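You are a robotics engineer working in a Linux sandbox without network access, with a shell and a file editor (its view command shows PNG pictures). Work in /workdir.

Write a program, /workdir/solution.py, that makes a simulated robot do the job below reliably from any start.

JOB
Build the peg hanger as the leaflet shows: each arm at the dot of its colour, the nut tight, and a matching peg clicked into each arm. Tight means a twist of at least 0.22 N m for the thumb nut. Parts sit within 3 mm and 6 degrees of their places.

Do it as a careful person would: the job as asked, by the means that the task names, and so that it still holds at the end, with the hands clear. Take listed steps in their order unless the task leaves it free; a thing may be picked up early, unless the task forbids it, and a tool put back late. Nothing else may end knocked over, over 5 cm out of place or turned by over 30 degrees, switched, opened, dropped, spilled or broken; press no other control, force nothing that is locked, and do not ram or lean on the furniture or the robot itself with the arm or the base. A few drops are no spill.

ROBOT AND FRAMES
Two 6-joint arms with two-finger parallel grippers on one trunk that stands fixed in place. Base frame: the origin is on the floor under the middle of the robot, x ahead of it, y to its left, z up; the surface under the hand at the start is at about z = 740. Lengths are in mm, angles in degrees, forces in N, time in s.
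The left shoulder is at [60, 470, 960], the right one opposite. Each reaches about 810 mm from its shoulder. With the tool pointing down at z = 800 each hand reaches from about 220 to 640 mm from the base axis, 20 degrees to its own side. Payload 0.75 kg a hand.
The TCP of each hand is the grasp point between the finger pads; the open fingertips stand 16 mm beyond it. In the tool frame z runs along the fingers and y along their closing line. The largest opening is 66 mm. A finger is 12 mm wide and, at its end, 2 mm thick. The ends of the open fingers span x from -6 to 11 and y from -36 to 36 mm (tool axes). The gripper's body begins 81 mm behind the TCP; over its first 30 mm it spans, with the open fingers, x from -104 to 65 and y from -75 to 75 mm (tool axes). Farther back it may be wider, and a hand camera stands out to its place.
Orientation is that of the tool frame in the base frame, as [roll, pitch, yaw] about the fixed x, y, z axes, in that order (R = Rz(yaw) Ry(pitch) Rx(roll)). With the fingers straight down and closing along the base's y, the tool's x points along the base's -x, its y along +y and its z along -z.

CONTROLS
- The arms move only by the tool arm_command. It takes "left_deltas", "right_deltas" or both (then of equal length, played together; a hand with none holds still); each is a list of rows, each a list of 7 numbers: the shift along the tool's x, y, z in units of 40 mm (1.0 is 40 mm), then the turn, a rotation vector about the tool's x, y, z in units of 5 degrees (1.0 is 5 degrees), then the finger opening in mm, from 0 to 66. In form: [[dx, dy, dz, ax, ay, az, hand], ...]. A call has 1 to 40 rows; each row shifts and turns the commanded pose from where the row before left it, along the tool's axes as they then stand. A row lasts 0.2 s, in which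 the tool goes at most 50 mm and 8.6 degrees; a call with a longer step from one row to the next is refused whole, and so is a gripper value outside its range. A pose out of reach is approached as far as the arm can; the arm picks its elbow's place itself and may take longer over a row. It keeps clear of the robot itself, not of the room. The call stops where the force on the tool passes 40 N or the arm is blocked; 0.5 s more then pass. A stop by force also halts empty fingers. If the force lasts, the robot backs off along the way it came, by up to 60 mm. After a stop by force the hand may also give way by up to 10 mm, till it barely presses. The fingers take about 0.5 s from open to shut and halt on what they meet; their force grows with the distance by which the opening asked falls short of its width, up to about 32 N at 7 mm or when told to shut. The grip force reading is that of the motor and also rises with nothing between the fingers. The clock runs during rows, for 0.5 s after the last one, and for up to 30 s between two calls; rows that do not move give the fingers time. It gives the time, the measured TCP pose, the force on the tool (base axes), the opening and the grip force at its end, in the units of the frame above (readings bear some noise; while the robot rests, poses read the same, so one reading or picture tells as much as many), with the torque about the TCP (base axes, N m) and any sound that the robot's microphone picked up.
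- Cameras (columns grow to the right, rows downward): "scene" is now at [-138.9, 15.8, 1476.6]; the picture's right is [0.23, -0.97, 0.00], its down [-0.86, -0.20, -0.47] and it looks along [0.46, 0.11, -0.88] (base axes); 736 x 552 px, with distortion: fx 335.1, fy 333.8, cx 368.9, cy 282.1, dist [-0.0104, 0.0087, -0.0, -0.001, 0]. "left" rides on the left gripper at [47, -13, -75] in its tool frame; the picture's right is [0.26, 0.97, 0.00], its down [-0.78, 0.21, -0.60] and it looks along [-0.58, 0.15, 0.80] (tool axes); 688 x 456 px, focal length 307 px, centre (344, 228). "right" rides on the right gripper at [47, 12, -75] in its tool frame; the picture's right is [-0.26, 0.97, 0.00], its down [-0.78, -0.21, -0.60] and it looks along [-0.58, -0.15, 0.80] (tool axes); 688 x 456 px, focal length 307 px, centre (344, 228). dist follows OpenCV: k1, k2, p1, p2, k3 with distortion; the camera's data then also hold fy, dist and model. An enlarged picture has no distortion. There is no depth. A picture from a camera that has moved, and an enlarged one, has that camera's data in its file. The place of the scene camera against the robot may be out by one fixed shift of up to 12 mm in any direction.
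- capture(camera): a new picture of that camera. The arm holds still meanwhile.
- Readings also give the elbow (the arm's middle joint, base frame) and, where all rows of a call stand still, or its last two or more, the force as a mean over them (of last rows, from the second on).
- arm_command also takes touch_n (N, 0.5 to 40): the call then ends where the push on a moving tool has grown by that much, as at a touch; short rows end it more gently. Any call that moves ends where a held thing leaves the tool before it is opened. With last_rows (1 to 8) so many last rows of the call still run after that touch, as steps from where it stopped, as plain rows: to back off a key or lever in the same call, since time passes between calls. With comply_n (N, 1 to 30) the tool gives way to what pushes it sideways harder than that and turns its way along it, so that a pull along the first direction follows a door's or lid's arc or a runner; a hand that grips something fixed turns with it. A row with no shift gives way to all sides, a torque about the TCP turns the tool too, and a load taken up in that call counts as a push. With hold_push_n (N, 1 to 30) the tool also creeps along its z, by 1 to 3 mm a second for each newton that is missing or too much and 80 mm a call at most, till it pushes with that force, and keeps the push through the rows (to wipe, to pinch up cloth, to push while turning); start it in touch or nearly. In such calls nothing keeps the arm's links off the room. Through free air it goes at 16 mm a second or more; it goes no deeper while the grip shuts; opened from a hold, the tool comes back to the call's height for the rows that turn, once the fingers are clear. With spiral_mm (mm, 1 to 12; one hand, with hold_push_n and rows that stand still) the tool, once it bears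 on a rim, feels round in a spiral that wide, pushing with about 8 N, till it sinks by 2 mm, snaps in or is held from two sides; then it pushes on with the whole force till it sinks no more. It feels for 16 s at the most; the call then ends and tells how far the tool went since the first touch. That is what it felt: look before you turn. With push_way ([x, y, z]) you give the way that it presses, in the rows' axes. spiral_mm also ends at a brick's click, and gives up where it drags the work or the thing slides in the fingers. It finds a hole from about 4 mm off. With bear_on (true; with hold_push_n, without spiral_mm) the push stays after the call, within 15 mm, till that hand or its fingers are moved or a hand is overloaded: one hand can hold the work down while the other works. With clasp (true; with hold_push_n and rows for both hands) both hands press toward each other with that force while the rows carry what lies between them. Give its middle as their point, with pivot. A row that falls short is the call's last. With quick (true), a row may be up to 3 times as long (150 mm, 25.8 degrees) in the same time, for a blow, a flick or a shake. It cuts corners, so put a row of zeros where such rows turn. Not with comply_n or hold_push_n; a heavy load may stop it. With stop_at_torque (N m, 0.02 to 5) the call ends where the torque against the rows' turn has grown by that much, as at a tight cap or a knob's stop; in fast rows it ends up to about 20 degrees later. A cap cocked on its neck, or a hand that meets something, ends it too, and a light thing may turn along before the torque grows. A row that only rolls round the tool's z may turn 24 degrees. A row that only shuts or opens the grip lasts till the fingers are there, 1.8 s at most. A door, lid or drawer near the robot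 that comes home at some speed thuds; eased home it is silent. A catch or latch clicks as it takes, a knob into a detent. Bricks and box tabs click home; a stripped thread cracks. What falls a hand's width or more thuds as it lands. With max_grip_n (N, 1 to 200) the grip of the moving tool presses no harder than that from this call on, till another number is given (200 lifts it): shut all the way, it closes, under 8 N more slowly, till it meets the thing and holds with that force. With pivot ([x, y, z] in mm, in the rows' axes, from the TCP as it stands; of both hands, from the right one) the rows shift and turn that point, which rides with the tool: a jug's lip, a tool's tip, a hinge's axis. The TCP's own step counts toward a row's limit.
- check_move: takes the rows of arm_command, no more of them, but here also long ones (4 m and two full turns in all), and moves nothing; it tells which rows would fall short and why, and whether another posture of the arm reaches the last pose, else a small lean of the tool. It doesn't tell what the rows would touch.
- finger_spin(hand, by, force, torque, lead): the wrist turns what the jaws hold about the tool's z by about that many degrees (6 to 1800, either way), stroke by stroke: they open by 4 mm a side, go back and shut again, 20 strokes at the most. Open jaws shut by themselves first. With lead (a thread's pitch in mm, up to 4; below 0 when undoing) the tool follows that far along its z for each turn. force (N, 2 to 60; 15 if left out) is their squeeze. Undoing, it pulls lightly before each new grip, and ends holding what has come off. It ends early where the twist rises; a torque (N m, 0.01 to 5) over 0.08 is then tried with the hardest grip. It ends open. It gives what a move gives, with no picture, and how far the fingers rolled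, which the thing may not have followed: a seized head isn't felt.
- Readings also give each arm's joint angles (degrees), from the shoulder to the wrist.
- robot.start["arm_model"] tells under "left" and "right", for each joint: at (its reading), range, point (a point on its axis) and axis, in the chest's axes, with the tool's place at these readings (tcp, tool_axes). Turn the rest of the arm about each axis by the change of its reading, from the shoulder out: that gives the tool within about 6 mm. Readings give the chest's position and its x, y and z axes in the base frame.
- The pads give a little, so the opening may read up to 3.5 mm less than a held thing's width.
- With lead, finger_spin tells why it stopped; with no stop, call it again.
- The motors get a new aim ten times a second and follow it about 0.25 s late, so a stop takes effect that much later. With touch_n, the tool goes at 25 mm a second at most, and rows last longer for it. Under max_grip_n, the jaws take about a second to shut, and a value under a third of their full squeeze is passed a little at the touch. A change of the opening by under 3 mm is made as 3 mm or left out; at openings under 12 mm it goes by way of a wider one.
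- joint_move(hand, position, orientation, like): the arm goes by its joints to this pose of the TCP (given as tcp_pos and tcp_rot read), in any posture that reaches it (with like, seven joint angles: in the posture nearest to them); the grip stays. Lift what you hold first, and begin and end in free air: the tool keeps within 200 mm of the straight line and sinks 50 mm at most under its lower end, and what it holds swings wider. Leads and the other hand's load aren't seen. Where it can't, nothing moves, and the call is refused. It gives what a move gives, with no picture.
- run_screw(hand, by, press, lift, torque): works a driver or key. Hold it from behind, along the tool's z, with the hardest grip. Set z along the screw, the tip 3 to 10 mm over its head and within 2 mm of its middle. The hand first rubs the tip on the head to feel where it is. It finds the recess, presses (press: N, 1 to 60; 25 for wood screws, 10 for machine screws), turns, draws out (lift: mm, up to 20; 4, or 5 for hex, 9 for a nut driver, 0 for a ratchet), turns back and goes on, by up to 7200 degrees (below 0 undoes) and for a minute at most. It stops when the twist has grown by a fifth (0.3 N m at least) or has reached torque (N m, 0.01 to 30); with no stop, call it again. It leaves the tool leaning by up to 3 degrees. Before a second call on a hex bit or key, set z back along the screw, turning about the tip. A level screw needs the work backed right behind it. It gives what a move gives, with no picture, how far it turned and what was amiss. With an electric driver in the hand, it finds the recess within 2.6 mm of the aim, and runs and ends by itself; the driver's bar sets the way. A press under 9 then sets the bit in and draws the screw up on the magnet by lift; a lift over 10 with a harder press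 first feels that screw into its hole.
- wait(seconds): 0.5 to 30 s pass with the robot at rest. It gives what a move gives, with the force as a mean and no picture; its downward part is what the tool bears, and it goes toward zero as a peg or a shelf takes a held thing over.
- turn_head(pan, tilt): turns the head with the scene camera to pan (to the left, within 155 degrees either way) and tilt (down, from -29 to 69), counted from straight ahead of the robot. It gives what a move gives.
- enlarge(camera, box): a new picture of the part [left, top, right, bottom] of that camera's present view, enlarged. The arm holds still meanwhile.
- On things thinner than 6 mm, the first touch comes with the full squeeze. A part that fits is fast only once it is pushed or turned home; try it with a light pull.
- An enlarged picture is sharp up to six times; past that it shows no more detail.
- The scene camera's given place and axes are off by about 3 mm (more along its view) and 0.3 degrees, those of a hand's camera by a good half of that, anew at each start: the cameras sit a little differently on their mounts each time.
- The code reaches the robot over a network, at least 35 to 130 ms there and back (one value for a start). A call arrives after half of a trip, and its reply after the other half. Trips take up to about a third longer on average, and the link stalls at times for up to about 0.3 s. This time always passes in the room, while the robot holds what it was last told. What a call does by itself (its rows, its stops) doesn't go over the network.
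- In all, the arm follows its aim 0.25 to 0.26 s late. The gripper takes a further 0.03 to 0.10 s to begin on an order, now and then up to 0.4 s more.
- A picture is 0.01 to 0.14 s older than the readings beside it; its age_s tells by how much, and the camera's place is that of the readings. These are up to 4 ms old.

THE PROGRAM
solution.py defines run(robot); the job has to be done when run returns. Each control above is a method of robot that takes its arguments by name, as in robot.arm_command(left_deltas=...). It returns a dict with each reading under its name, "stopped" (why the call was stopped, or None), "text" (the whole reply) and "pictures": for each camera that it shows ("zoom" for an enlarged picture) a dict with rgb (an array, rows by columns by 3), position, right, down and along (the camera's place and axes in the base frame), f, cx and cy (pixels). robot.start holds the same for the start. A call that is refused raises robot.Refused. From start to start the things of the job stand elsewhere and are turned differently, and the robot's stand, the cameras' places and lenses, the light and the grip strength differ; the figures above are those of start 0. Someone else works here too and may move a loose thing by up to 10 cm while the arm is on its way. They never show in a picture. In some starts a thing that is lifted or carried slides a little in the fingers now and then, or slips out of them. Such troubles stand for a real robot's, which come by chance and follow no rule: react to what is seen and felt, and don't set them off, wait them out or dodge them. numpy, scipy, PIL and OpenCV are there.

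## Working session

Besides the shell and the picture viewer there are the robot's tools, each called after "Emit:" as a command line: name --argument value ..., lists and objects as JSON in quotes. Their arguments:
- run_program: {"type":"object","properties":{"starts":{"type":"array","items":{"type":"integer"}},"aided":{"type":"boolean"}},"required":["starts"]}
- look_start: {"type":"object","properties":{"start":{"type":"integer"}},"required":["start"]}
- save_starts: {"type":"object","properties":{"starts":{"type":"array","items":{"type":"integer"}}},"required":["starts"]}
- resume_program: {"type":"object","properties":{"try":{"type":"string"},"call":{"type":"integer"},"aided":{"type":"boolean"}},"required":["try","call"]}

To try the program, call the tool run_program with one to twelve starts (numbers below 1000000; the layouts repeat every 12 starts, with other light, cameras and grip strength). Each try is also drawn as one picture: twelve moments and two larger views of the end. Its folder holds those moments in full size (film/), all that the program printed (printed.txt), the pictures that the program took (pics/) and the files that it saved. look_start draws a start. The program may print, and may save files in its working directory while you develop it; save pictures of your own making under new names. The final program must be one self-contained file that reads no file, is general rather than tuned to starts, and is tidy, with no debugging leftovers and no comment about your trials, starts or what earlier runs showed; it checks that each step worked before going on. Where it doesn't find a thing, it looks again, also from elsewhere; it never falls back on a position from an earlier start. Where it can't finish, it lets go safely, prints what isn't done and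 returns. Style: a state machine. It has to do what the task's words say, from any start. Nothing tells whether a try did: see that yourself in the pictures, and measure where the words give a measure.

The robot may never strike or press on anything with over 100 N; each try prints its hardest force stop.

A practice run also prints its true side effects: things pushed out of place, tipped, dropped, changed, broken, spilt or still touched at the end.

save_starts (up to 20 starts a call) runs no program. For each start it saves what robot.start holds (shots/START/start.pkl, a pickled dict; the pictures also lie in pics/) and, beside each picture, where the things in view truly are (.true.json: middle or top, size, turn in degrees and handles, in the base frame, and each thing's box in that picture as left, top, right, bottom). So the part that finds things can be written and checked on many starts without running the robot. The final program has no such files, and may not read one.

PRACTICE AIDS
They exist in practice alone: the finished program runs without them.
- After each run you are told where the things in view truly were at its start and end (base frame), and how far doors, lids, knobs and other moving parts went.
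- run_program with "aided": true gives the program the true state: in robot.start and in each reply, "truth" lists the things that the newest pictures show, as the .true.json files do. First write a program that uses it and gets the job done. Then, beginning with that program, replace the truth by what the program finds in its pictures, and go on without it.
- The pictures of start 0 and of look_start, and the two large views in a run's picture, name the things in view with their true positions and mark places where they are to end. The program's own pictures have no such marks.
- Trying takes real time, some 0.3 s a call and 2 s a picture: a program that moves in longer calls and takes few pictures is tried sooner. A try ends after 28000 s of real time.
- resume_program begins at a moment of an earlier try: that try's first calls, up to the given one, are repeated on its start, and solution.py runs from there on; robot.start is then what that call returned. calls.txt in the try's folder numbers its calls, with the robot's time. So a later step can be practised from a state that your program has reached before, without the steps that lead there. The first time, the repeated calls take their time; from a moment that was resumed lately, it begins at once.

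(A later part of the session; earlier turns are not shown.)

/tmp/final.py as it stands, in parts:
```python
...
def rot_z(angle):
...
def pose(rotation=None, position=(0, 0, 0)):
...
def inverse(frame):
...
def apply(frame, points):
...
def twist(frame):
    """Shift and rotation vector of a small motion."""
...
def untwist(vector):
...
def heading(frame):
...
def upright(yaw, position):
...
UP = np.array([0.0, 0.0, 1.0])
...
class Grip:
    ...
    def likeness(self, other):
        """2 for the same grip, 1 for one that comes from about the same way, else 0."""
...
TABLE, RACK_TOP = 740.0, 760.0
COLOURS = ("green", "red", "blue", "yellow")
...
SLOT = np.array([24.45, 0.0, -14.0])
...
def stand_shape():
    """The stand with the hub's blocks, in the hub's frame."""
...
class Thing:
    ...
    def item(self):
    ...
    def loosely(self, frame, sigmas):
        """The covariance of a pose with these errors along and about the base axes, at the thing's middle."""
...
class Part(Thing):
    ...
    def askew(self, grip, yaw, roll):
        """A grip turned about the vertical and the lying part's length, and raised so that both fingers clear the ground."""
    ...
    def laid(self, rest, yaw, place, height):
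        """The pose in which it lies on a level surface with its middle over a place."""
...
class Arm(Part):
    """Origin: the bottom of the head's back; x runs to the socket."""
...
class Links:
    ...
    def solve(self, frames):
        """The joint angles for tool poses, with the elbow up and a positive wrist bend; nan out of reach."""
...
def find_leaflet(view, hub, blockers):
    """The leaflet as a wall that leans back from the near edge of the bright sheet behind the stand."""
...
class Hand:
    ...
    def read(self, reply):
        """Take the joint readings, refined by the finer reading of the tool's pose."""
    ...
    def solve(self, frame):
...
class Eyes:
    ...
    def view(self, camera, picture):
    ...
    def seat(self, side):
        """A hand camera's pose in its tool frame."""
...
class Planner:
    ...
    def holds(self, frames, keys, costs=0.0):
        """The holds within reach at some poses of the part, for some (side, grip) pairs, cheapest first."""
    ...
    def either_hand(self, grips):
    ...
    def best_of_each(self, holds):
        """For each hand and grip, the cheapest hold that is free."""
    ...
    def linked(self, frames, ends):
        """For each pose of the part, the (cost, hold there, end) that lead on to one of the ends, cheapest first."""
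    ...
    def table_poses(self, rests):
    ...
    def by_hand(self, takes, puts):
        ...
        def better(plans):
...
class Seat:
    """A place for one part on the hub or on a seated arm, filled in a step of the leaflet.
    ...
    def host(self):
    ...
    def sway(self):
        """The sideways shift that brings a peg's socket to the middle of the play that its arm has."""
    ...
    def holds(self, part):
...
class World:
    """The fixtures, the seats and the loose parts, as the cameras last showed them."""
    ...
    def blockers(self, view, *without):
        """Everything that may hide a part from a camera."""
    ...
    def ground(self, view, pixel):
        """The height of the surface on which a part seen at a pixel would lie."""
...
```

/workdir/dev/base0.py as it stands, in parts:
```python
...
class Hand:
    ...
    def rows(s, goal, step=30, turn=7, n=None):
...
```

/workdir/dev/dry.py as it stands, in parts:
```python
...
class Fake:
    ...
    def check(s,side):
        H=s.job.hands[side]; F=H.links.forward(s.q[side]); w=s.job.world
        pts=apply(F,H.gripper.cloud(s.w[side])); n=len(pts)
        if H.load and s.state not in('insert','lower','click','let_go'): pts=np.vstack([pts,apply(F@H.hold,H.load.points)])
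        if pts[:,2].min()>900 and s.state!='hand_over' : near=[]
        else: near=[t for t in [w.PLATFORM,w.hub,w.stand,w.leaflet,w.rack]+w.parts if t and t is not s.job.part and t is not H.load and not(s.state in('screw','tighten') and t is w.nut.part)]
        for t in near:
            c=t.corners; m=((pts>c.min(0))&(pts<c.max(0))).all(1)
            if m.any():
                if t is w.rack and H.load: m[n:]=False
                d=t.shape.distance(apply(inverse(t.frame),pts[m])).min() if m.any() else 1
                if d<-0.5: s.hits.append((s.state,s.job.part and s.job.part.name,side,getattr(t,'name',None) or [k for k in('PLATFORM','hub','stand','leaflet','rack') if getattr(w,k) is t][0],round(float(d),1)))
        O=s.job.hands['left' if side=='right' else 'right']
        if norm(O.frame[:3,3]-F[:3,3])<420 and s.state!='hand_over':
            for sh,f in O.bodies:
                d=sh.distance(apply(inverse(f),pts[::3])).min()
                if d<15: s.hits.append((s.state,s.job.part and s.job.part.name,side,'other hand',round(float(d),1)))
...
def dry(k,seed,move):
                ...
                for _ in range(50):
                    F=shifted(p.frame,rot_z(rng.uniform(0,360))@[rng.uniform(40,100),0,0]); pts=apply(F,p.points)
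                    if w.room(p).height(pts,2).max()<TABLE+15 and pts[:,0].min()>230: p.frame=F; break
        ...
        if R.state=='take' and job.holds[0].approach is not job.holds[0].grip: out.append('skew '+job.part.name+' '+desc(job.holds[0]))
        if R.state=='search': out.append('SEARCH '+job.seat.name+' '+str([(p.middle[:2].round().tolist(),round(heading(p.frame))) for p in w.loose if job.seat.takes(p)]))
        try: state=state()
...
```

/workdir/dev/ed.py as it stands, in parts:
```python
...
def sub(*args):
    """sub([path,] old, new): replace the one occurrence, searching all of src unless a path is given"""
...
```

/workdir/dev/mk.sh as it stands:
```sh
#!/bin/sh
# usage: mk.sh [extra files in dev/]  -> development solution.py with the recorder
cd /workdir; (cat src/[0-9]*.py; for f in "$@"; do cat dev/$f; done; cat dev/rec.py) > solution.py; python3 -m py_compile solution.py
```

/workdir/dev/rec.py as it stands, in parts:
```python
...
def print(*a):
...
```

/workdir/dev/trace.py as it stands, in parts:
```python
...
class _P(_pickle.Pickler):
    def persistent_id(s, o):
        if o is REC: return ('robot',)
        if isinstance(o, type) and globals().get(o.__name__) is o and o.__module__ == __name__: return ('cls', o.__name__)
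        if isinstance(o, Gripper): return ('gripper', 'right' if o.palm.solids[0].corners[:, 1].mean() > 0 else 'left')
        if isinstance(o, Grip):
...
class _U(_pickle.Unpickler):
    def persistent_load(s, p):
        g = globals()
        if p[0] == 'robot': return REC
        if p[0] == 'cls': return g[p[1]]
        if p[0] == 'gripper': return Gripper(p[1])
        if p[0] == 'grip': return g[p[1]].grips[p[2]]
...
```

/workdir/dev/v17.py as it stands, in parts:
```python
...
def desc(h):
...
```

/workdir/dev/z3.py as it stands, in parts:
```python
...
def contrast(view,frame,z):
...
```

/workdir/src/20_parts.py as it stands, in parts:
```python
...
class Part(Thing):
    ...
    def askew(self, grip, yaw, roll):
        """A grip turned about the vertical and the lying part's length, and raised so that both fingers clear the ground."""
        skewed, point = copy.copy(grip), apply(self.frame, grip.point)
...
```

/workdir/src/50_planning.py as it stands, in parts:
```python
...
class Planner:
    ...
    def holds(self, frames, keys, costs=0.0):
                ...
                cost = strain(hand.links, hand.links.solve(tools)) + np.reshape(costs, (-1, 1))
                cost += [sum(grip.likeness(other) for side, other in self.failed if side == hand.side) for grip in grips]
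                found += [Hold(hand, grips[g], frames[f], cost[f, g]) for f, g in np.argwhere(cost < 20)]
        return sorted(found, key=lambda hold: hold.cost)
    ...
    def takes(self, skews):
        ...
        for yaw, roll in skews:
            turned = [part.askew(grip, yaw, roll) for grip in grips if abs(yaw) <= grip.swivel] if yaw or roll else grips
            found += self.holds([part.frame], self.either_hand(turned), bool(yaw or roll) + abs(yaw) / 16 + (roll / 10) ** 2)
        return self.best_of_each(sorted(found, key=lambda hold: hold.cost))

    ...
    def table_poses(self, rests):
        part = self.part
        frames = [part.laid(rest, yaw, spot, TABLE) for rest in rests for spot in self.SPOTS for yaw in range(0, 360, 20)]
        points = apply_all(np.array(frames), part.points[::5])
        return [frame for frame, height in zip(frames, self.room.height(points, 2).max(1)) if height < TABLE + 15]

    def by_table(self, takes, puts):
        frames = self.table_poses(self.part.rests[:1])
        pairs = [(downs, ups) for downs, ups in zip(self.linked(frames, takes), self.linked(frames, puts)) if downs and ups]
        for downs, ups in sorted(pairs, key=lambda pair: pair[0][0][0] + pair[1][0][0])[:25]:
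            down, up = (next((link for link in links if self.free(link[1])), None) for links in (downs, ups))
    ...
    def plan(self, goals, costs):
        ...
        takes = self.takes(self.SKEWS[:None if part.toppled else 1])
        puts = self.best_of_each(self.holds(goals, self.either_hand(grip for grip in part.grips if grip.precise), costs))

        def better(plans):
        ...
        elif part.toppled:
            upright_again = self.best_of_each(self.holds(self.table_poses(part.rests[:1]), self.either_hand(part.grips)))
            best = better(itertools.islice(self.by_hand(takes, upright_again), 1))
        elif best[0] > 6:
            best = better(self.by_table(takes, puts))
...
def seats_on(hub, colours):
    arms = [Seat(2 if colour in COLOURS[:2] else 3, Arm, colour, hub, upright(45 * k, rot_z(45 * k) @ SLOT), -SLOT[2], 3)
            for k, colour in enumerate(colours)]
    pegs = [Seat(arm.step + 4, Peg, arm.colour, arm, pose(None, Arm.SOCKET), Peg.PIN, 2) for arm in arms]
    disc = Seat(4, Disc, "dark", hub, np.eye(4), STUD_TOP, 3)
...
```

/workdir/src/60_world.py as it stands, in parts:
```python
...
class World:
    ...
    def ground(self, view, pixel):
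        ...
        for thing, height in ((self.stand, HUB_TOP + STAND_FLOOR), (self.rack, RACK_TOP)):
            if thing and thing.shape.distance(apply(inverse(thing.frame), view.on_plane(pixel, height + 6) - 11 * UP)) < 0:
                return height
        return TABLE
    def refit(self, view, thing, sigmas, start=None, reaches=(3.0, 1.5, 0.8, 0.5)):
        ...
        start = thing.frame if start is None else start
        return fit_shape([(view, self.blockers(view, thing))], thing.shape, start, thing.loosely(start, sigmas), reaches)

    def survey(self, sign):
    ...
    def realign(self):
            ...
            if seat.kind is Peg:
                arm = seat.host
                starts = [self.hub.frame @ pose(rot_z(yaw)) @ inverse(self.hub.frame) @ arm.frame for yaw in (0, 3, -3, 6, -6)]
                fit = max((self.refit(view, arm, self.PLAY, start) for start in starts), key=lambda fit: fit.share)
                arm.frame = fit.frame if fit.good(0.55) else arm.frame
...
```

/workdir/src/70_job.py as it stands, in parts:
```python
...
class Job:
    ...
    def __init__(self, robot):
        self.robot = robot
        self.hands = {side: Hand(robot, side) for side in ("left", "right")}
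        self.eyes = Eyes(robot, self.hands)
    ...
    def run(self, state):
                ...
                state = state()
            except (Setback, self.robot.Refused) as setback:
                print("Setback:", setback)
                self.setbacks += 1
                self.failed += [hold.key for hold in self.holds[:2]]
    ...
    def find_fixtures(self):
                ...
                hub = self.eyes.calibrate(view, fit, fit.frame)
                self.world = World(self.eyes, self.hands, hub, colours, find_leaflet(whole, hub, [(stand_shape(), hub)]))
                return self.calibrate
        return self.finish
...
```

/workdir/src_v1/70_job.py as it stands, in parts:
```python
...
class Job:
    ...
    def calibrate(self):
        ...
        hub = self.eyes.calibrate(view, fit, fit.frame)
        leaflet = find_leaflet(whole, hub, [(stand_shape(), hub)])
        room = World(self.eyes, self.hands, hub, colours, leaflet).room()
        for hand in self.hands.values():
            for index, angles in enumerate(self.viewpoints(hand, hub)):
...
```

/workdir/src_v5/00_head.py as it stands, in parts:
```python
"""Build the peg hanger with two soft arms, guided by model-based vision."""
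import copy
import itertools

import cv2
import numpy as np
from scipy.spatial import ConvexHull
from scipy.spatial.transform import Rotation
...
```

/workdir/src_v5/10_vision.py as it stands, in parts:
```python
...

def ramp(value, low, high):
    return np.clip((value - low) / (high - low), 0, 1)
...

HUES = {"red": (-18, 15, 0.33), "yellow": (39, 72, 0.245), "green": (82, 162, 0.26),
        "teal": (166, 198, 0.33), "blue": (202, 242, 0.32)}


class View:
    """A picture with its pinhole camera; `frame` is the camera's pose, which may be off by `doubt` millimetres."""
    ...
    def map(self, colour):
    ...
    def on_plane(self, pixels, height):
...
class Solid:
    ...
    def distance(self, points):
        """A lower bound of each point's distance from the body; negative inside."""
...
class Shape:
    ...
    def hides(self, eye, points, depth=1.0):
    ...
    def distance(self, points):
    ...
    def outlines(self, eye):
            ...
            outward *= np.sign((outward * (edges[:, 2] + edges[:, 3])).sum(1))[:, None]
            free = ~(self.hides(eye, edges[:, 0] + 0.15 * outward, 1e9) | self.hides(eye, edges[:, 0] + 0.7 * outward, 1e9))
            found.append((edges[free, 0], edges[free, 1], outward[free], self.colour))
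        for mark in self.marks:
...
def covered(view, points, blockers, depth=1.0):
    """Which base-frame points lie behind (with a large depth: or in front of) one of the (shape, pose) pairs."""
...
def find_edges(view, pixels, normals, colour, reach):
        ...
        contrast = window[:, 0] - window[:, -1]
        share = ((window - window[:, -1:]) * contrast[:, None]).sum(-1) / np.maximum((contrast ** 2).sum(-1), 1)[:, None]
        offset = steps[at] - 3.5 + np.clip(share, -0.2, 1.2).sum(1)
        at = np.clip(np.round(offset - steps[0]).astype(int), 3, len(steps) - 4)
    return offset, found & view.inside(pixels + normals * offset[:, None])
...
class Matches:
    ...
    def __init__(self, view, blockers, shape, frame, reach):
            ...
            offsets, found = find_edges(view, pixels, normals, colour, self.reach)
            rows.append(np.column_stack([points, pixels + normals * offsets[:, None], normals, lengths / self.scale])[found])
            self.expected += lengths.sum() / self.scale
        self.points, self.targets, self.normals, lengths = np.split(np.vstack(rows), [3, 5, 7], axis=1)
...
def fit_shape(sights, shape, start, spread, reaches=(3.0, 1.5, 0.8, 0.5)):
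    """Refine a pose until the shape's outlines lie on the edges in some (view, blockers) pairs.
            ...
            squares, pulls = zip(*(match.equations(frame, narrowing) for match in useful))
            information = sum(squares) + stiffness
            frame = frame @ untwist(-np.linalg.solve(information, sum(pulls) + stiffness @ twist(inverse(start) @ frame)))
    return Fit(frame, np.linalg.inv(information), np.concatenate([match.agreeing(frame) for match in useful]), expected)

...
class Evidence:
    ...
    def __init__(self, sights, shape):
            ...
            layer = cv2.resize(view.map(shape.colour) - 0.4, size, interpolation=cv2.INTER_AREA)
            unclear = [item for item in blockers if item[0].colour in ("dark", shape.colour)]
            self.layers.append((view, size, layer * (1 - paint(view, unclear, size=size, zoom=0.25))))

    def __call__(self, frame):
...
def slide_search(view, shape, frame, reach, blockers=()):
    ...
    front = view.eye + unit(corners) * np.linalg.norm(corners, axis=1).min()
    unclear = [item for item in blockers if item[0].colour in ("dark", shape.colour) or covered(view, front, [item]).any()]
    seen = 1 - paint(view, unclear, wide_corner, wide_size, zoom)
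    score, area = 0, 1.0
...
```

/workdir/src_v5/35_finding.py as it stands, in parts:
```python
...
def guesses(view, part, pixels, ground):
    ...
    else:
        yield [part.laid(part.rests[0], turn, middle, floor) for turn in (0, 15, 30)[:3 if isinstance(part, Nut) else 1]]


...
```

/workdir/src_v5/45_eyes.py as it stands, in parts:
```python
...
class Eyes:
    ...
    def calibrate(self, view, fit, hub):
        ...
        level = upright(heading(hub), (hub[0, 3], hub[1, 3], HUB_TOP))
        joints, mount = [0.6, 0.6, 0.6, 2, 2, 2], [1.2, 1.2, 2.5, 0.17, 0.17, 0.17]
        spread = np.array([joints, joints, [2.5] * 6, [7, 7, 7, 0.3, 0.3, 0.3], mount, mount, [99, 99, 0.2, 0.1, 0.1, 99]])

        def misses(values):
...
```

```bash
cd /workdir/dev && cat > e61.py <<'EOF'
from ed import sub
sub('''            free = ~(self.hides(eye, edges[:, 0] + 0.15 * outward, 1e9) | self.hides(eye, edges[:, 0] + 0.7 * outward, 1e9))
''','''            free = ~np.any([self.hides(eye, edges[:, 0] + gap * outward, 1e9) for gap in (0.15, 0.7)], 0)
''')
sub('''        share = ((window - window[:, -1:]) * contrast[:, None]).sum(-1) / np.maximum((contrast ** 2).sum(-1), 1)[:, None]
''','''        share = ((window - window[:, -1:]) * contrast[:, None]).sum(-1)
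        share /= np.maximum((contrast ** 2).sum(-1), 1)[:, None]
''')
sub('''            rows.append(np.column_stack([points, pixels + normals * offsets[:, None], normals, lengths / self.scale])[found])
''','''            targets = pixels + normals * offsets[:, None]
            rows.append(np.column_stack([points, targets, normals, lengths / self.scale])[found])
''')
sub('''            information = sum(squares) + stiffness
            frame = frame @ untwist(-np.linalg.solve(information, sum(pulls) + stiffness @ twist(inverse(start) @ frame)))
''','''            information, pull = sum(squares) + stiffness, sum(pulls) + stiffness @ twist(inverse(start) @ frame)
            frame = frame @ untwist(-np.linalg.solve(information, pull))
''')
sub('''    unclear = [item for item in blockers if item[0].colour in ("dark", shape.colour) or covered(view, front, [item]).any()]
''','''    unclear = [item for item in blockers
               if item[0].colour in ("dark", shape.colour) or covered(view, front, [item]).any()]
''')
sub('''"""A grip turned about the vertical and the lying part's length, and raised so that both fingers clear the ground."""''',
    '''"""A grip turned about the vertical and the lying part's length, and raised to clear the ground."""''')
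sub('''        yield [part.laid(part.rests[0], turn, middle, floor) for turn in (0, 15, 30)[:3 if isinstance(part, Nut) else 1]]
''','''        yaws = (0, 15, 30) if isinstance(part, Nut) else (0,)
        yield [part.laid(part.rests[0], turn, middle, floor) for turn in yaws]
''')
sub('''        joints, mount = [0.6, 0.6, 0.6, 2, 2, 2], [1.2, 1.2, 2.5, 0.17, 0.17, 0.17]
        spread = np.array([joints, joints, [2.5] * 6, [7, 7, 7, 0.3, 0.3, 0.3], mount, mount, [99, 99, 0.2, 0.1, 0.1, 99]])
''','''        joints, shoulders = [0.6, 0.6, 0.6, 2, 2, 2], [2.5] * 6
        head, mount = [7, 7, 7, 0.3, 0.3, 0.3], [1.2, 1.2, 2.5, 0.17, 0.17, 0.17]
        spread = np.array([joints, joints, shoulders, head, mount, mount, [99, 99, 0.2, 0.1, 0.1, 99]])
''')
sub('''                cost += [sum(grip.likeness(other) for side, other in self.failed if side == hand.side) for grip in grips]
''','''                failed = [grip for side, grip in self.failed if side == hand.side]
                cost += [sum(map(grip.likeness, failed)) for grip in grips]
''')
sub('''            turned = [part.askew(grip, yaw, roll) for grip in grips if abs(yaw) <= grip.swivel] if yaw or roll else grips
            found += self.holds([part.frame], self.either_hand(turned), bool(yaw or roll) + abs(yaw) / 16 + (roll / 10) ** 2)
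''','''            askew = bool(yaw or roll)
            turned = [part.askew(grip, yaw, roll) for grip in grips if abs(yaw) <= grip.swivel] if askew else grips
            found += self.holds([part.frame], self.either_hand(turned), askew + abs(yaw) / 16 + (roll / 10) ** 2)
''')
sub('''        frames = [part.laid(rest, yaw, spot, TABLE) for rest in rests for spot in self.SPOTS for yaw in range(0, 360, 20)]
''','''        frames = [part.laid(rest, yaw, spot, TABLE)
                  for rest, spot, yaw in itertools.product(rests, self.SPOTS, range(0, 360, 20))]
''')
sub('''        pairs = [(downs, ups) for downs, ups in zip(self.linked(frames, takes), self.linked(frames, puts)) if downs and ups]
''','''        pairs = filter(all, zip(self.linked(frames, takes), self.linked(frames, puts)))
''')
sub('''        puts = self.best_of_each(self.holds(goals, self.either_hand(grip for grip in part.grips if grip.precise), costs))
''','''        precise = self.either_hand(grip for grip in part.grips if grip.precise)
        puts = self.best_of_each(self.holds(goals, precise, costs))
''')
sub('''            upright_again = self.best_of_each(self.holds(self.table_poses(part.rests[:1]), self.either_hand(part.grips)))
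            best = better(itertools.islice(self.by_hand(takes, upright_again), 1))
''','''            righted = self.best_of_each(self.holds(self.table_poses(part.rests[:1]), self.either_hand(part.grips)))
            best = better(itertools.islice(self.by_hand(takes, righted), 1))
''')
sub('''    arms = [Seat(2 if colour in COLOURS[:2] else 3, Arm, colour, hub, upright(45 * k, rot_z(45 * k) @ SLOT), -SLOT[2], 3)
            for k, colour in enumerate(colours)]
''','''    """The seats in the order of the leaflet's steps, within a step the farthest first."""
    slots = [upright(45 * k, rot_z(45 * k) @ SLOT) for k in range(8)]
    arms = [Seat(2 if colour in ("green", "red") else 3, Arm, colour, hub, slot, -SLOT[2], 3)
            for slot, colour in zip(slots, colours)]
''')
sub('''            if thing and thing.shape.distance(apply(inverse(thing.frame), view.on_plane(pixel, height + 6) - 11 * UP)) < 0:
''','''            below = view.on_plane(pixel, height + 6) - 11 * UP
            if thing and thing.shape.distance(apply(inverse(thing.frame), below)) < 0:
''')
sub('''        return fit_shape([(view, self.blockers(view, thing))], thing.shape, start, thing.loosely(start, sigmas), reaches)
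''','''        sights = [(view, self.blockers(view, thing))]
        return fit_shape(sights, thing.shape, start, thing.loosely(start, sigmas), reaches)
''')
sub('''                arm = seat.host
                starts = [self.hub.frame @ pose(rot_z(yaw)) @ inverse(self.hub.frame) @ arm.frame for yaw in (0, 3, -3, 6, -6)]
''','''                arm, hub = seat.host, self.hub.frame
                starts = [hub @ pose(rot_z(yaw)) @ inverse(hub) @ arm.frame for yaw in (0, 3, -3, 6, -6)]
''')
sub('''                self.world = World(self.eyes, self.hands, hub, colours, find_leaflet(whole, hub, [(stand_shape(), hub)]))
''','''                leaflet = find_leaflet(whole, hub, [(stand_shape(), hub)])
                self.world = World(self.eyes, self.hands, hub, colours, leaflet)
''')
sub('''"""Build the peg hanger with two soft arms, guided by model-based vision."""
''','''"""Build the peg hanger with two soft arms, guided by model-based vision.

Every part is a few convex bodies whose outlines are fitted to the pictures. The cameras and the arms are calibrated
together on the hub. A planner picks hand and grip for each part, and the state machine `Job` at the end of the file
works through the leaflet: arms, disc, thumb nut, pegs.
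"""
''')
sub('''            except (Setback, self.robot.Refused) as setback:
                print("Setback:", setback)
''','''            except self.troubles as setback:
                print("Setback:", setback)
''')
sub('''        except (Setback, self.robot.Refused) as setback:
            print("Could not clear the hands:", setback)
''','''        except self.troubles as setback:
            print("Could not clear the hands:", setback)
''')
sub('''        self.robot = robot
        self.hands = {side''','''        self.robot, self.troubles = robot, (Setback, robot.Refused, ValueError, cv2.error)
        self.hands = {side''')
s=open('/workdir/src/10_vision.py').read()
h='''HUES = {"red": (-18, 15, 0.33), "yellow": (39, 72, 0.245), "green": (82, 162, 0.26),
        "teal": (166, 198, 0.33), "blue": (202, 242, 0.32)}


'''
s=s.replace(h,'').replace('def ramp(value','# The lowest and highest hue of each colour, and its least saturation.\n'+h+'def ramp(value',1)
open('/workdir/src/10_vision.py','w').write(s)
EOF
python3 e61.py; cd ..; grep -n -E '^.{121,}$' src/[0-9]*.py | cut -c1-200; cat dev/rec.py | head -60; cat src/[0-9]*.py | awk 'BEGIN{b=0} /^$/{b++; next} {if (b>2) print "blank run", b, "before line", NR, $0; if ($0 ~ /^# -----/ && b!=2) print "hdr", b, NR; b=0}'
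```

```text
# ---- development recorder
import pickle as _pickle, time as _time
np.set_printoptions(precision=2, suppress=True, linewidth=200)
LOG = []; _T0 = _time.time()
class Recorder:
    def __init__(s, robot):
        s.r = robot; s.Refused = robot.Refused; s.start = robot.start; s.calls = [('start', {}, s.pack(robot.start))]; s.t = 0
    def pack(s, rep):
        rep = dict(rep)
        if rep.get('pictures'):
            rep['pictures'] = {k: dict(p, rgb=cv2.imencode('.png', np.ascontiguousarray(p['rgb']))[1]) for k, p in rep['pictures'].items()}
        return rep
    def __getattr__(s, name):
        def call(**kw):
            try: rep = getattr(s.r, name)(**kw)
            except s.r.Refused as e:
                s.calls.append((name, kw, 'REFUSED ' + str(e))); raise
            s.calls.append((name, kw, s.pack(rep))); s.t = rep.get('time_s', s.t)
            return rep
        return call
import builtins as _b
def _trace(*a):
    if type(REC).__name__ != 'Recorder': return _b.print(*a)
    with open('trace.txt', 'a') as f: _b.print(*a, file=f)
def print(*a):
    _b.print(*[str(x)[:110] for x in a])
    if type(REC).__name__ == 'Recorder': _trace(*a)
def note(*a):
    _trace('[%d %.0fs %.0fr]' % (len(REC.calls) - 1, REC.t, _time.time() - _T0), *[x.round(2) if isinstance(x, np.ndarray) else round(float(x), 2) if isinstance(x, (float, np.floating)) else x for x in a])
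_run = run
def run(robot):
    global REC
    if type(robot).__name__ in ('Replay', 'Fake'):
        REC = robot
        return _run(robot)
    REC = Recorder(robot); t0 = _time.time()
    try: _run(REC)
    finally:
        _pickle.dump(REC.calls, open('calls.pkl', 'wb')); _pickle.dump(LOG, open('log.pkl', 'wb'))
        print('real time', round(_time.time() - t0))
```

```bash
cd /workdir && python3 - <<'EOF'
s=open('dev/trace.py').read()
s=s.replace("        if o is REC: return ('robot',)\n","        if o is REC: return ('robot',)\n        if o is REC.Refused: return ('refused',)\n")
s=s.replace("        if p[0] == 'robot': return REC\n","        if p[0] == 'robot': return REC\n        if p[0] == 'refused': return REC.Refused\n")
open('dev/trace.py','w').write(s)
s=open('dev/dry.py').read()
s=s.replace("        if R.state=='search':","""        if R.state=='review' and not job.reviewed:
            for t in [t for t in w.seats if t.kind is Peg][::3]:
                t.host.frame=t.host.frame@pose(None,Arm.NECK)@upright(4,(0,0,0))@pose(None,-Arm.NECK); t.part.frame=upright(heading(t.part.frame),t.frame[:3,3])
        if R.state=='straighten' and job.reviewed: out.append('straighten %s %s %s'%(job.part.name,job.seat.sway.round(1),desc(job.holds[0])))
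        if R.state=='search':""")
s=s.replace("s.state not in('insert','lower','click','let_go')","s.state not in('insert','lower','click','let_go','straighten')")
open('dev/dry.py','w').write(s)
EOF
sh dev/mk.sh trace.py; cd dev; (time python3 dry.py 7 0-0) 2>&1 | tail -20 & (cd /workdir/dev; python3 dry.py 9 1-1 2>&1 | tail -20) ; wait
```

```text
layout 7 seed 0 done 18 calls 418 rows 2228 far 0
     straighten green peg [ 0.1 -5.5 -0. ] L(0,41 az-51 t54 b35 w27 c2.6)
     straighten green peg [-0.1  5.5 -0. ] R(0,20 az90 t20 b55 w58 c0.5)
     straighten blue peg [-3.9  3.8 -0. ] R(0,32 az45 t9 b59 w63 c0.0)

real	0m9.638s
user	0m8.920s
sys	0m0.385s
layout 9 seed 1 done 18 calls 472 rows 2575 far 0
     skew green arm L(53,7 az-71 t30 b45 w48 c5.7) skew40
     straighten green peg [-0.   5.5 -0. ] L(0,20 az-89 t38 b57 w47 c0.8)
     straighten blue peg [-3.9  3.9 -0. ] R(0,32 az45 t19 b60 w51 c0.0)
```

Emit:
run_program --starts '[31,33,35,36]'

```text
start 31: the program ran to its end; ended at 1146 s after 940 calls; force stops 0; side effects: none; picture: runs/036_start31/film.png
truly, at the start (base frame, mm): hanger arm middle [578.0, 228.0, 749.0], turned 180.0 degrees; hanger arm middle [394.0, 164.0, 749.0], turned -5.0 degrees; hanger arm middle [401.0, 406.0, 749.0], turned -138.0 degrees; hanger arm middle [623.0, 284.0, 749.0], turned 13.0 degrees; hanger arm middle [442.0, 283.0, 749.0], turned 3.0 degrees; hanger arm middle [587.0, 420.0, 749.0], turned -40.0 degrees; hanger arm middle [723.0, 195.0, 749.0], turned -5.0 degrees; hanger arm middle [443.0, 245.0, 749.0], turned -1.0 degrees; clamping disc middle [295.0, -51.0, 744.0], turned 170.0 degrees; swivel peg middle [489.0, -268.0, 785.0], turned -101.0 degrees; swivel peg middle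 [535.0, -327.0, 785.0], turned -101.0 degrees; swivel peg middle [508.0, -174.0, 785.0], turned -101.0 degrees; swivel peg middle [554.0, -232.0, 785.0], turned -101.0 degrees; swivel peg middle [563.0, -185.0, 785.0], turned -101.0 degrees; swivel peg middle [499.0, -221.0, 785.0], turned -101.0 degrees; swivel peg middle [544.0, -279.0, 785.0], turned -101.0 degrees
truly, at the end (base frame, mm): hanger arm middle [521.0, 75.0, 828.0], turned 89.0 degrees; hanger arm middle [467.0, 53.0, 828.0], turned 136.0 degrees; hanger arm middle [595.0, 0.0, 828.0], turned -1.0 degrees; hanger arm middle [468.0, -52.0, 828.0], turned -135.0 degrees; hanger arm middle [520.0, -74.0, 828.0], turned -91.0 degrees; hanger arm middle [573.0, -53.0, 828.0], turned -47.0 degrees; hanger arm middle [446.0, 0.0, 828.0], turned -179.0 degrees; hanger arm middle [575.0, 52.0, 828.0], turned 43.0 degrees; clamping disc middle [521.0, 0.0, 837.0], turned 60.0 degrees; swivel peg middle [522.0, 116.0, 863.0], turned -105.0 degrees; swivel peg middle [437.0, 82.0, 863.0], turned -41.0 degrees; swivel peg middle [404.0, -1.0, 863.0], turned -6.0 degrees; swivel peg middle [438.0, -82.0, 863.0], turned -135.0 degrees; swivel peg middle [520.0, -115.0, 863.0], turned -93.0 degrees; swivel peg middle [601.0, -83.0, 863.0], turned -43.0 degrees; swivel peg middle [636.0, -1.0, 863.0], turned -141.0 degrees
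Setback: the yellow arm is not where it was
The peg hanger is built.
real time 2872

start 33: the program ran to its end; ended at 1304 s after 931 calls; force stops 0; side effects: none; picture: runs/036_start33/film.png
truly, at the start (base frame, mm): hanger arm middle [639.0, 242.0, 749.0], turned 0.0 degrees; hanger arm middle [480.0, 196.0, 749.0], turned 178.0 degrees; hanger arm middle [307.0, 302.0, 749.0], turned 92.0 degrees; hanger arm middle [666.0, 281.0, 749.0], turned 6.0 degrees; hanger arm middle [570.0, 354.0, 749.0], turned 95.0 degrees; hanger arm middle [694.0, 378.0, 749.0], turned 62.0 degrees; hanger arm middle [613.0, 157.0, 749.0], turned 55.0 degrees; hanger arm middle [410.0, 113.0, 749.0], turned -11.0 degrees; clamping disc middle [403.0, -116.0, 744.0], turned 172.0 degrees; swivel peg middle [561.0, -294.0, 785.0], turned -103.0 degrees; swivel peg middle [605.0, -353.0, 785.0], turned -103.0 degrees; swivel peg middle [582.0, -201.0, 785.0], turned -103.0 degrees; swivel peg middle [626.0, -260.0, 785.0], turned -103.0 degrees; swivel peg middle [636.0, -213.0, 785.0], turned -103.0 degrees; swivel peg middle [571.0, -248.0, 785.0], turned -103.0 degrees; swivel peg middle [616.0, -307.0, 785.0], turned -103.0 degrees
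truly, at the end (base frame, mm): hanger arm middle [569.0, -76.0, 828.0], turned -92.0 degrees; hanger arm middle [623.0, -53.0, 828.0], turned -44.0 degrees; hanger arm middle [644.0, -2.0, 828.0], turned -2.0 degrees; hanger arm middle [516.0, -54.0, 828.0], turned -135.0 degrees; hanger arm middle [571.0, 74.0, 828.0], turned 88.0 degrees; hanger arm middle [518.0, 53.0, 828.0], turned 133.0 degrees; hanger arm middle [494.0, 1.0, 828.0], turned 177.0 degrees; hanger arm middle [623.0, 52.0, 828.0], turned 44.0 degrees; clamping disc middle [570.0, -1.0, 837.0], turned 22.0 degrees; swivel peg middle [567.0, -117.0, 863.0], turned -91.0 degrees; swivel peg middle [489.0, 83.0, 863.0], turned -48.0 degrees; swivel peg middle [685.0, -4.0, 863.0], turned -46.0 degrees; swivel peg middle [652.0, 80.0, 863.0], turned 45.0 degrees; swivel peg middle [572.0, 115.0, 863.0], turned 92.0 degrees; swivel peg middle [653.0, -82.0, 863.0], turned -44.0 degrees; swivel peg middle [454.0, 2.0, 863.0], turned -2.0 degrees
Setback: the red arm is not where it was
No red arm is in sight and within reach.
Setback: the yellow arm is not where it was
Setback: the red peg is not where it was
The peg hanger is built.
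real time 2981

start 35: the program ran to its end; ended at 1199 s after 874 calls; force stops 0; side effects: none; picture: runs/036_start35/film.png
truly, at the start (base frame, mm): hanger arm middle [602.0, 273.0, 749.0], turned -118.0 degrees; hanger arm middle [399.0, 115.0, 749.0], turned -179.0 degrees; hanger arm middle [409.0, 417.0, 749.0], turned -169.0 degrees; hanger arm middle [674.0, 272.0, 749.0], turned -105.0 degrees; hanger arm middle [461.0, 311.0, 749.0], turned -23.0 degrees; hanger arm middle [632.0, 434.0, 749.0], turned -22.0 degrees; hanger arm middle [649.0, 162.0, 749.0], turned 36.0 degrees; hanger arm middle [449.0, 216.0, 749.0], turned 118.0 degrees; clamping disc middle [379.0, -182.0, 744.0], turned 129.0 degrees; swivel peg middle [570.0, -276.0, 785.0], turned -118.0 degrees; swivel peg middle [597.0, -345.0, 785.0], turned -118.0 degrees; swivel peg middle [615.0, -191.0, 785.0], turned -118.0 degrees; swivel peg middle [642.0, -260.0, 785.0], turned -118.0 degrees; swivel peg middle [664.0, -217.0, 785.0], turned -118.0 degrees; swivel peg middle [592.0, -234.0, 785.0], turned -118.0 degrees; swivel peg middle [620.0, -302.0, 785.0], turned -118.0 degrees
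truly, at the end (base frame, mm): hanger arm middle [570.0, -74.0, 828.0], turned -90.0 degrees; hanger arm middle [517.0, 53.0, 828.0], turned 136.0 degrees; hanger arm middle [645.0, 0.0, 828.0], turned -1.0 degrees; hanger arm middle [519.0, -53.0, 828.0], turned -133.0 degrees; hanger arm middle [570.0, 75.0, 828.0], turned 91.0 degrees; hanger arm middle [624.0, -52.0, 828.0], turned -44.0 degrees; hanger arm middle [495.0, 0.0, 828.0], turned -179.0 degrees; hanger arm middle [623.0, 54.0, 828.0], turned 46.0 degrees; clamping disc middle [571.0, 0.0, 837.0], turned 127.0 degrees; swivel peg middle [569.0, 116.0, 863.0], turned 88.0 degrees; swivel peg middle [487.0, 82.0, 863.0], turned -46.0 degrees; swivel peg middle [454.0, -1.0, 863.0], turned -179.0 degrees; swivel peg middle [652.0, 83.0, 863.0], turned -61.0 degrees; swivel peg middle [570.0, -116.0, 863.0], turned -91.0 degrees; swivel peg middle [653.0, -80.0, 863.0], turned -45.0 degrees; swivel peg middle [686.0, 0.0, 863.0], turned 35.0 degrees
Setback: the red arm is not where it was
Setback: the blue peg is not where it was
Setback: the yellow peg has slipped in the right hand
The peg hanger is built.
real time 2832

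start 36: the program ran to its end; ended at 1115 s after 882 calls; force stops 0; side effects: none; picture: runs/036_start36/film.png
truly, at the start (base frame, mm): hanger arm middle [618.0, 296.0, 749.0], turned 5.0 degrees; hanger arm middle [444.0, 181.0, 749.0], turned 179.0 degrees; hanger arm middle [438.0, 443.0, 749.0], turned 150.0 degrees; hanger arm middle [603.0, 351.0, 749.0], turned -8.0 degrees; hanger arm middle [482.0, 236.0, 749.0], turned 18.0 degrees; hanger arm middle [600.0, 480.0, 749.0], turned 94.0 degrees; hanger arm middle [655.0, 192.0, 749.0], turned -72.0 degrees; hanger arm middle [460.0, 314.0, 749.0], turned -4.0 degrees; clamping disc middle [316.0, -251.0, 744.0], turned -135.0 degrees; swivel peg middle [579.0, -193.0, 785.0], turned -82.0 degrees; swivel peg middle [641.0, -233.0, 785.0], turned -82.0 degrees; swivel peg middle [566.0, -98.0, 785.0], turned -82.0 degrees; swivel peg middle [628.0, -138.0, 785.0], turned -82.0 degrees; swivel peg middle [622.0, -90.0, 785.0], turned -82.0 degrees; swivel peg middle [573.0, -145.0, 785.0], turned -82.0 degrees; swivel peg middle [635.0, -186.0, 785.0], turned -82.0 degrees
truly, at the end (base frame, mm): hanger arm middle [520.0, -24.0, 828.0], turned -91.0 degrees; hanger arm middle [467.0, 103.0, 828.0], turned 137.0 degrees; hanger arm middle [445.0, 52.0, 828.0], turned 180.0 degrees; hanger arm middle [468.0, -1.0, 828.0], turned -135.0 degrees; hanger arm middle [520.0, 125.0, 828.0], turned 90.0 degrees; hanger arm middle [573.0, -2.0, 828.0], turned -46.0 degrees; hanger arm middle [595.0, 52.0, 828.0], turned 0.0 degrees; hanger arm middle [573.0, 104.0, 828.0], turned 45.0 degrees; clamping disc middle [521.0, 50.0, 837.0], turned -41.0 degrees; swivel peg middle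 [520.0, 167.0, 863.0], turned 88.0 degrees; swivel peg middle [601.0, -32.0, 863.0], turned -46.0 degrees; swivel peg middle [404.0, 52.0, 863.0], turned -179.0 degrees; swivel peg middle [438.0, -31.0, 863.0], turned -37.0 degrees; swivel peg middle [519.0, -65.0, 863.0], turned -94.0 degrees; swivel peg middle [436.0, 131.0, 863.0], turned -47.0 degrees; swivel peg middle [636.0, 52.0, 863.0], turned 27.0 degrees
Setback: the red peg sits too askew in the left hand
The peg hanger is built.
real time 2694
```

```bash
cd /workdir; cp -r src src_v6; for s in 31 33 35 36; do echo "### $s"; grep -E "== (straighten|review)|sway|Setback" runs/036_start$s/trace.txt | awk '/== straighten/{f=1} /realigned/{f=0; sub(/realigned \[[^]]*\]/,"realigned"); print; next} /Setback|review/{print; next} f{sub(/located tip .* sway/,"sway"); printf "%s ", $0; if ($0 ~ /sway/) printf "\n"}' | sed -E 's/ +/ /g' | cut -c1-150; done
```

```text
### 31
Setback: the yellow arm is not where it was
[466 710s 1569r] realigned sway [-0.4 1.06 1.96 1.14 3.08 3.8 -0.85 -3.07] hub [520.98 2.39] -1.23
[498 737s 1644r] == straighten [501 737s 1648r] sway -0.52 
[505 744s 1657r] realigned sway [ 0.81 2.06 3. 2.27 4.28 5.05 0.55 -1.78] hub [521.14 2.29] -0.62
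[538 773s 1732r] == straighten [541 773s 1736r] sway -0.01 
[545 780s 1746r] realigned sway [ 0.64 2.02 2.96 2.35 4.46 5.17 0.01 -1.81] hub [521.14 2.12] -0.6
[580 809s 1834r] == straighten [583 809s 1838r] sway 2.33 
[589 812s 1857r] sway 0.44 
[593 819s 1868r] realigned sway [ 0.45 2.3 1.9 3.9 5.46 5.27 -0.02 -2.22] hub [520.39 1.43] -0.33
[629 869s 2058r] == straighten [632 869s 2062r] sway 10.81 
[638 872s 2080r] sway 10.81 
[644 880s 2096r] realigned sway [ 3.61 5.12 5.19 5.66 -5.72 5.62 4.46 1.54] hub [520.76 0.46] 1.71
[678 911s 2183r] == straighten [681 911s 2188r] sway 2.42 
[687 914s 2205r] sway -0.51 
[691 921s 2221r] realigned sway [ 3.77 5.28 5.23 5.47 -5.92 5.19 4.14 -0.42] hub [520.53 0.69] 1.66
[723 949s 2310r] == straighten [726 949s 2314r] sway 4.09 
[732 952s 2330r] sway -1.77 
[736 959s 2340r] realigned sway [ 5.15 -0.55 5.13 4.71 -4.55 4.31 4.13 0.73] hub [520.64 2.06] 1.78
[771 988s 2429r] == straighten [774 988s 2433r] sway 4.94 
[780 991s 2449r] sway -1.13 
[784 997s 2458r] realigned sway [ 5.06 -0.84 4.44 4.28 -4.04 -1.01 4.49 1.01] hub [521.01 2.12] 1.72
[837 1057s 2679r] == straighten [840 1057s 2683r] sway -0.5 
[844 1064s 2694r] realigned sway [ 2.14 -2.54 1.24 -1.11 -3.86 -2.69 2.02 -1.38] hub [521.44 1.81] 0.45
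[847 1064s 2698r] == review
[853 1075s 2708r] == straighten [856 1075s 2713r] sway -3.55 
[862 1078s 2729r] sway -0.01 
[866 1084s 2740r] realigned sway [ 1.46 -3.3 0.17 -2.45 -1.77 -4.16 0.61 -2.19] hub [521.3 2.25] -0.1
[869 1084s 2743r] == review
[875 1094s 2752r] == straighten [878 1094s 2755r] sway -3.46 
[884 1097s 2770r] sway -0.49 
[888 1103s 2783r] realigned sway [ 0.09 -4.31 -0.76 -3.62 -3.3 -2.4 -1.09 -3.77] hub [520.87 2.31] -0.81
[891 1103s 2786r] == review
[900 1115s 2798r] == straighten [903 1115s 2802r] sway -3.87 
[908 1117s 2812r] sway -0.1 
[912 1124s 2824r] realigned sway [-0.69 -4.82 -0.97 -4.17 -3.98 -3.29 -2.13 -0.25] hub [520.59 2.29] -1.18
[915 1124s 2827r] == review
[924 1136s 2839r] == straighten [927 1136s 2843r] sway -4.36 
[933 1139s 2859r] sway 1.19 
[937 1145s 2868r] realigned sway [ 1.19 2.72 0.46 -2.36 -1.49 -0.41 0.79 1.75] hub [521.36 2.04] -0.12
[940 1145s 2872r] == review
### 33
Setback: the red arm is not where it was
Setback: the yellow arm is not where it was
[550 860s 1721r] realigned sway [-2.95 -0.7 4.74 -0.13 4.76 -3.67 -2.04 -2.09] hub [572.04 -3.28] -2.13
[584 910s 1883r] == straighten [587 910s 1887r] sway -9.14 
[593 913s 1904r] sway -9.14 
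[599 922s 1925r] realigned sway [ 3.7 -1.21 0.21 0.68 1.04 -2.47 -1.56 -1.84] hub [571.76 -4.01] -1.73
Setback: the red peg is not where it was
[650 998s 2129r] == straighten [653 998s 2133r] sway 0.21 
[657 1007s 2145r] realigned sway [ 2.61 -1.63 1.97 0.82 1.29 -2.16 -1.31 -2.06] hub [571.76 -4.37] -1.79
[696 1060s 2324r] == straighten [699 1060s 2328r] sway -2.38 
[703 1061s 2336r] sway -0.01 
[707 1068s 2346r] realigned sway [ 1.77 -1.23 -0.27 -1.08 -1.32 -2.91 0.12 -0.72] hub [571.81 -2.6 ] -2.04
[743 1104s 2450r] == straighten [746 1104s 2455r] sway -1.49 
[750 1110s 2464r] realigned sway [ 3.04 0.42 1.37 0.28 -0.13 -1.84 1.16 0.3 ] hub [571.45 -2.58] -1.38
[792 1162s 2582r] == straighten [795 1162s 2586r] sway 3.32 
[799 1164s 2594r] sway 0.55 
[803 1170s 2603r] realigned sway [ 3.78 0.78 1.63 0.63 0.29 -1.09 2.1 1.19] hub [571.79 -2.45] -1.08
[838 1205s 2706r] == straighten [841 1205s 2711r] sway -1.01 
[845 1212s 2722r] realigned sway [ 4.53 1.17 1.83 1.15 1.23 0.54 3.64 -0.39] hub [572.54 -2.53] -0.57
[875 1241s 2792r] == straighten [878 1241s 2795r] sway 1.12 
[882 1248s 2803r] realigned sway [ 4.47 1.12 1.61 0.16 1.16 0.43 3.64 -0.35] hub [572.57 -2.49] -0.6
[921 1296s 2963r] == straighten [924 1296s 2967r] sway -1.27 
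[928 1302s 2978r] realigned sway [ 3.09 1.04 2.68 2.66 3.14 -0.19 2.68 -1.4 ] hub [571.41 -4.16] -0.24
[931 1302s 2981r] == review
### 35
Setback: the red arm is not where it was
[461 782s 1681r] realigned sway [ 1.29 3.55 3.72 3.7 1.33 -3.5 -2.61 -0.62] hub [572.34 1.33] -1.74
[512 838s 1829r] == straighten [515 838s 1833r] sway 1.46 
[521 848s 1851r] realigned sway [2.5 4.71 4.91 4.52 4.54 0.44 0.78 3.59] hub [571.71 2.7 ] 1.0
[566 903s 1981r] == straighten [569 903s 1985r] sway 3.68 
[573 905s 1994r] sway -0.59 
[577 911s 2005r] realigned sway [ 1.98 4.21 -1.38 3.67 3.56 -0.55 -0.18 2.77] hub [571.44 2.94] 0.63
[611 942s 2104r] == straighten [614 942s 2109r] sway -0.15 
[618 948s 2118r] realigned sway [ 1.97 4.24 -1.52 3.51 3.35 -0.72 0.24 2.7 ] hub [571.41 3.02] 0.57
[653 982s 2230r] == straighten [656 982s 2235r] sway 3.35 
[662 985s 2255r] sway 3.35 
[668 994s 2274r] realigned sway [ 0.88 2.63 -1.98 3.19 0.89 0.98 1.18 2.47] hub [572.53 1.79] 0.64
Setback: the blue peg is not where it was
[715 1054s 2406r] == straighten [718 1054s 2411r] sway 3.79 
[724 1057s 2428r] sway -0.23 
[728 1064s 2437r] realigned sway [3.6 2.22 1.91 4.56 1.87 2.11 2.56 4.21] hub [572.08 2.67] 1.65
[761 1098s 2532r] == straighten [764 1098s 2537r] sway 2.71 
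[768 1099s 2549r] sway 0.58 
[772 1106s 2560r] realigned sway [4.37 2.83 2.21 4.74 2.24 2.55 3.26 1.23] hub [572.3 2.86] 1.93
[807 1142s 2660r] == straighten [810 1142s 2665r] sway 5.04 
Setback: the yellow peg has slipped in the right hand
[836 1167s 2720r] sway 2.58 
[841 1170s 2731r] sway 2.63 
[857 1184s 2791r] sway 2.07 
[858 1186s 2796r] == straighten [861 1186s 2801r] sway 2.08 
[867 1189s 2817r] sway 0.44 
[871 1196s 2828r] realigned sway [ 1.42 -0.19 -1.26 -0.53 -0.73 -2.19 0.43 -1.24] hub [572.6 2.99] 0.46
[874 1196s 2832r] == review
### 36
[445 676s 1508r] realigned sway [ 1.07 3.91 4.57 4.45 -2.4 -2.61 -1.25 -1.13] hub [524.51 52.02] -1.64
[493 725s 1614r] == straighten [496 725s 1618r] sway 2.54 
[502 728s 1633r] sway -0.4 
[506 734s 1641r] realigned sway [ 4.42 5.52 5.38 5.73 -0.78 -0.48 1.51 2.73] hub [524.55 53.47] -0.06
Setback: the red peg sits too askew in the left hand
[571 817s 1825r] == straighten [574 817s 1829r] sway 5.31 
[580 820s 1848r] sway 2.2 
[586 830s 1865r] realigned sway [ 4.22 5.21 0.55 5.74 -0.05 -0.4 1.15 2.19] hub [523.6 53.12] 0.17
[620 858s 1952r] == straighten [623 858s 1955r] sway -0.12 
[627 865s 1966r] realigned sway [ 5.04 5.67 0.64 5.67 -0.28 -0.52 0.2 2.74] hub [523.6 53.61] 0.29
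[663 897s 2053r] == straighten [666 897s 2057r] sway -0.28 
[670 905s 2067r] realigned sway [ 4.42 4.92 -0.16 4.76 0.33 -1.06 -0.2 2.31] hub [523.81 53.7 ] -0.02
[715 967s 2262r] == straighten [718 967s 2266r] sway -0.14 
[722 974s 2280r] realigned sway [ 2.49 -1.3 0.17 4.8 1.8 0.06 -0.06 0.94] hub [523.66 52.07] -0.11
[754 1002s 2367r] == straighten [757 1002s 2371r] sway -2.37 
[761 1003s 2379r] sway -0.88 
[765 1010s 2391r] realigned sway [ 2.57 -1.37 -0.32 4.4 2.16 0.53 0.31 -0.06] hub [523.98 51.98] -0.0
[799 1041s 2492r] == straighten [802 1041s 2497r] sway 4.53 
[808 1044s 2514r] sway 4.53 
[814 1053s 2535r] realigned sway [ 3.74 -0.17 -0.08 -2.6 0.8 -0.3 0.24 0.8 ] hub [523.75 53.32] -0.0
[850 1086s 2633r] == straighten [853 1086s 2637r] sway -0.13 
[857 1092s 2647r] realigned sway [ 3.99 -0.41 -0.79 -3.35 0.45 0.45 1.32 1.62] hub [524.88 53.71] 0.01
[860 1092s 2650r] == review
[866 1103s 2661r] == straighten [869 1103s 2665r] sway 2.46 
[875 1106s 2680r] sway -0.51 
[879 1113s 2690r] realigned sway [ 0.05 -0.07 -0.56 -3.12 0.64 0.62 1.36 1.98] hub [524.88 53.81] 0.13
[882 1113s 2694r] == review
```

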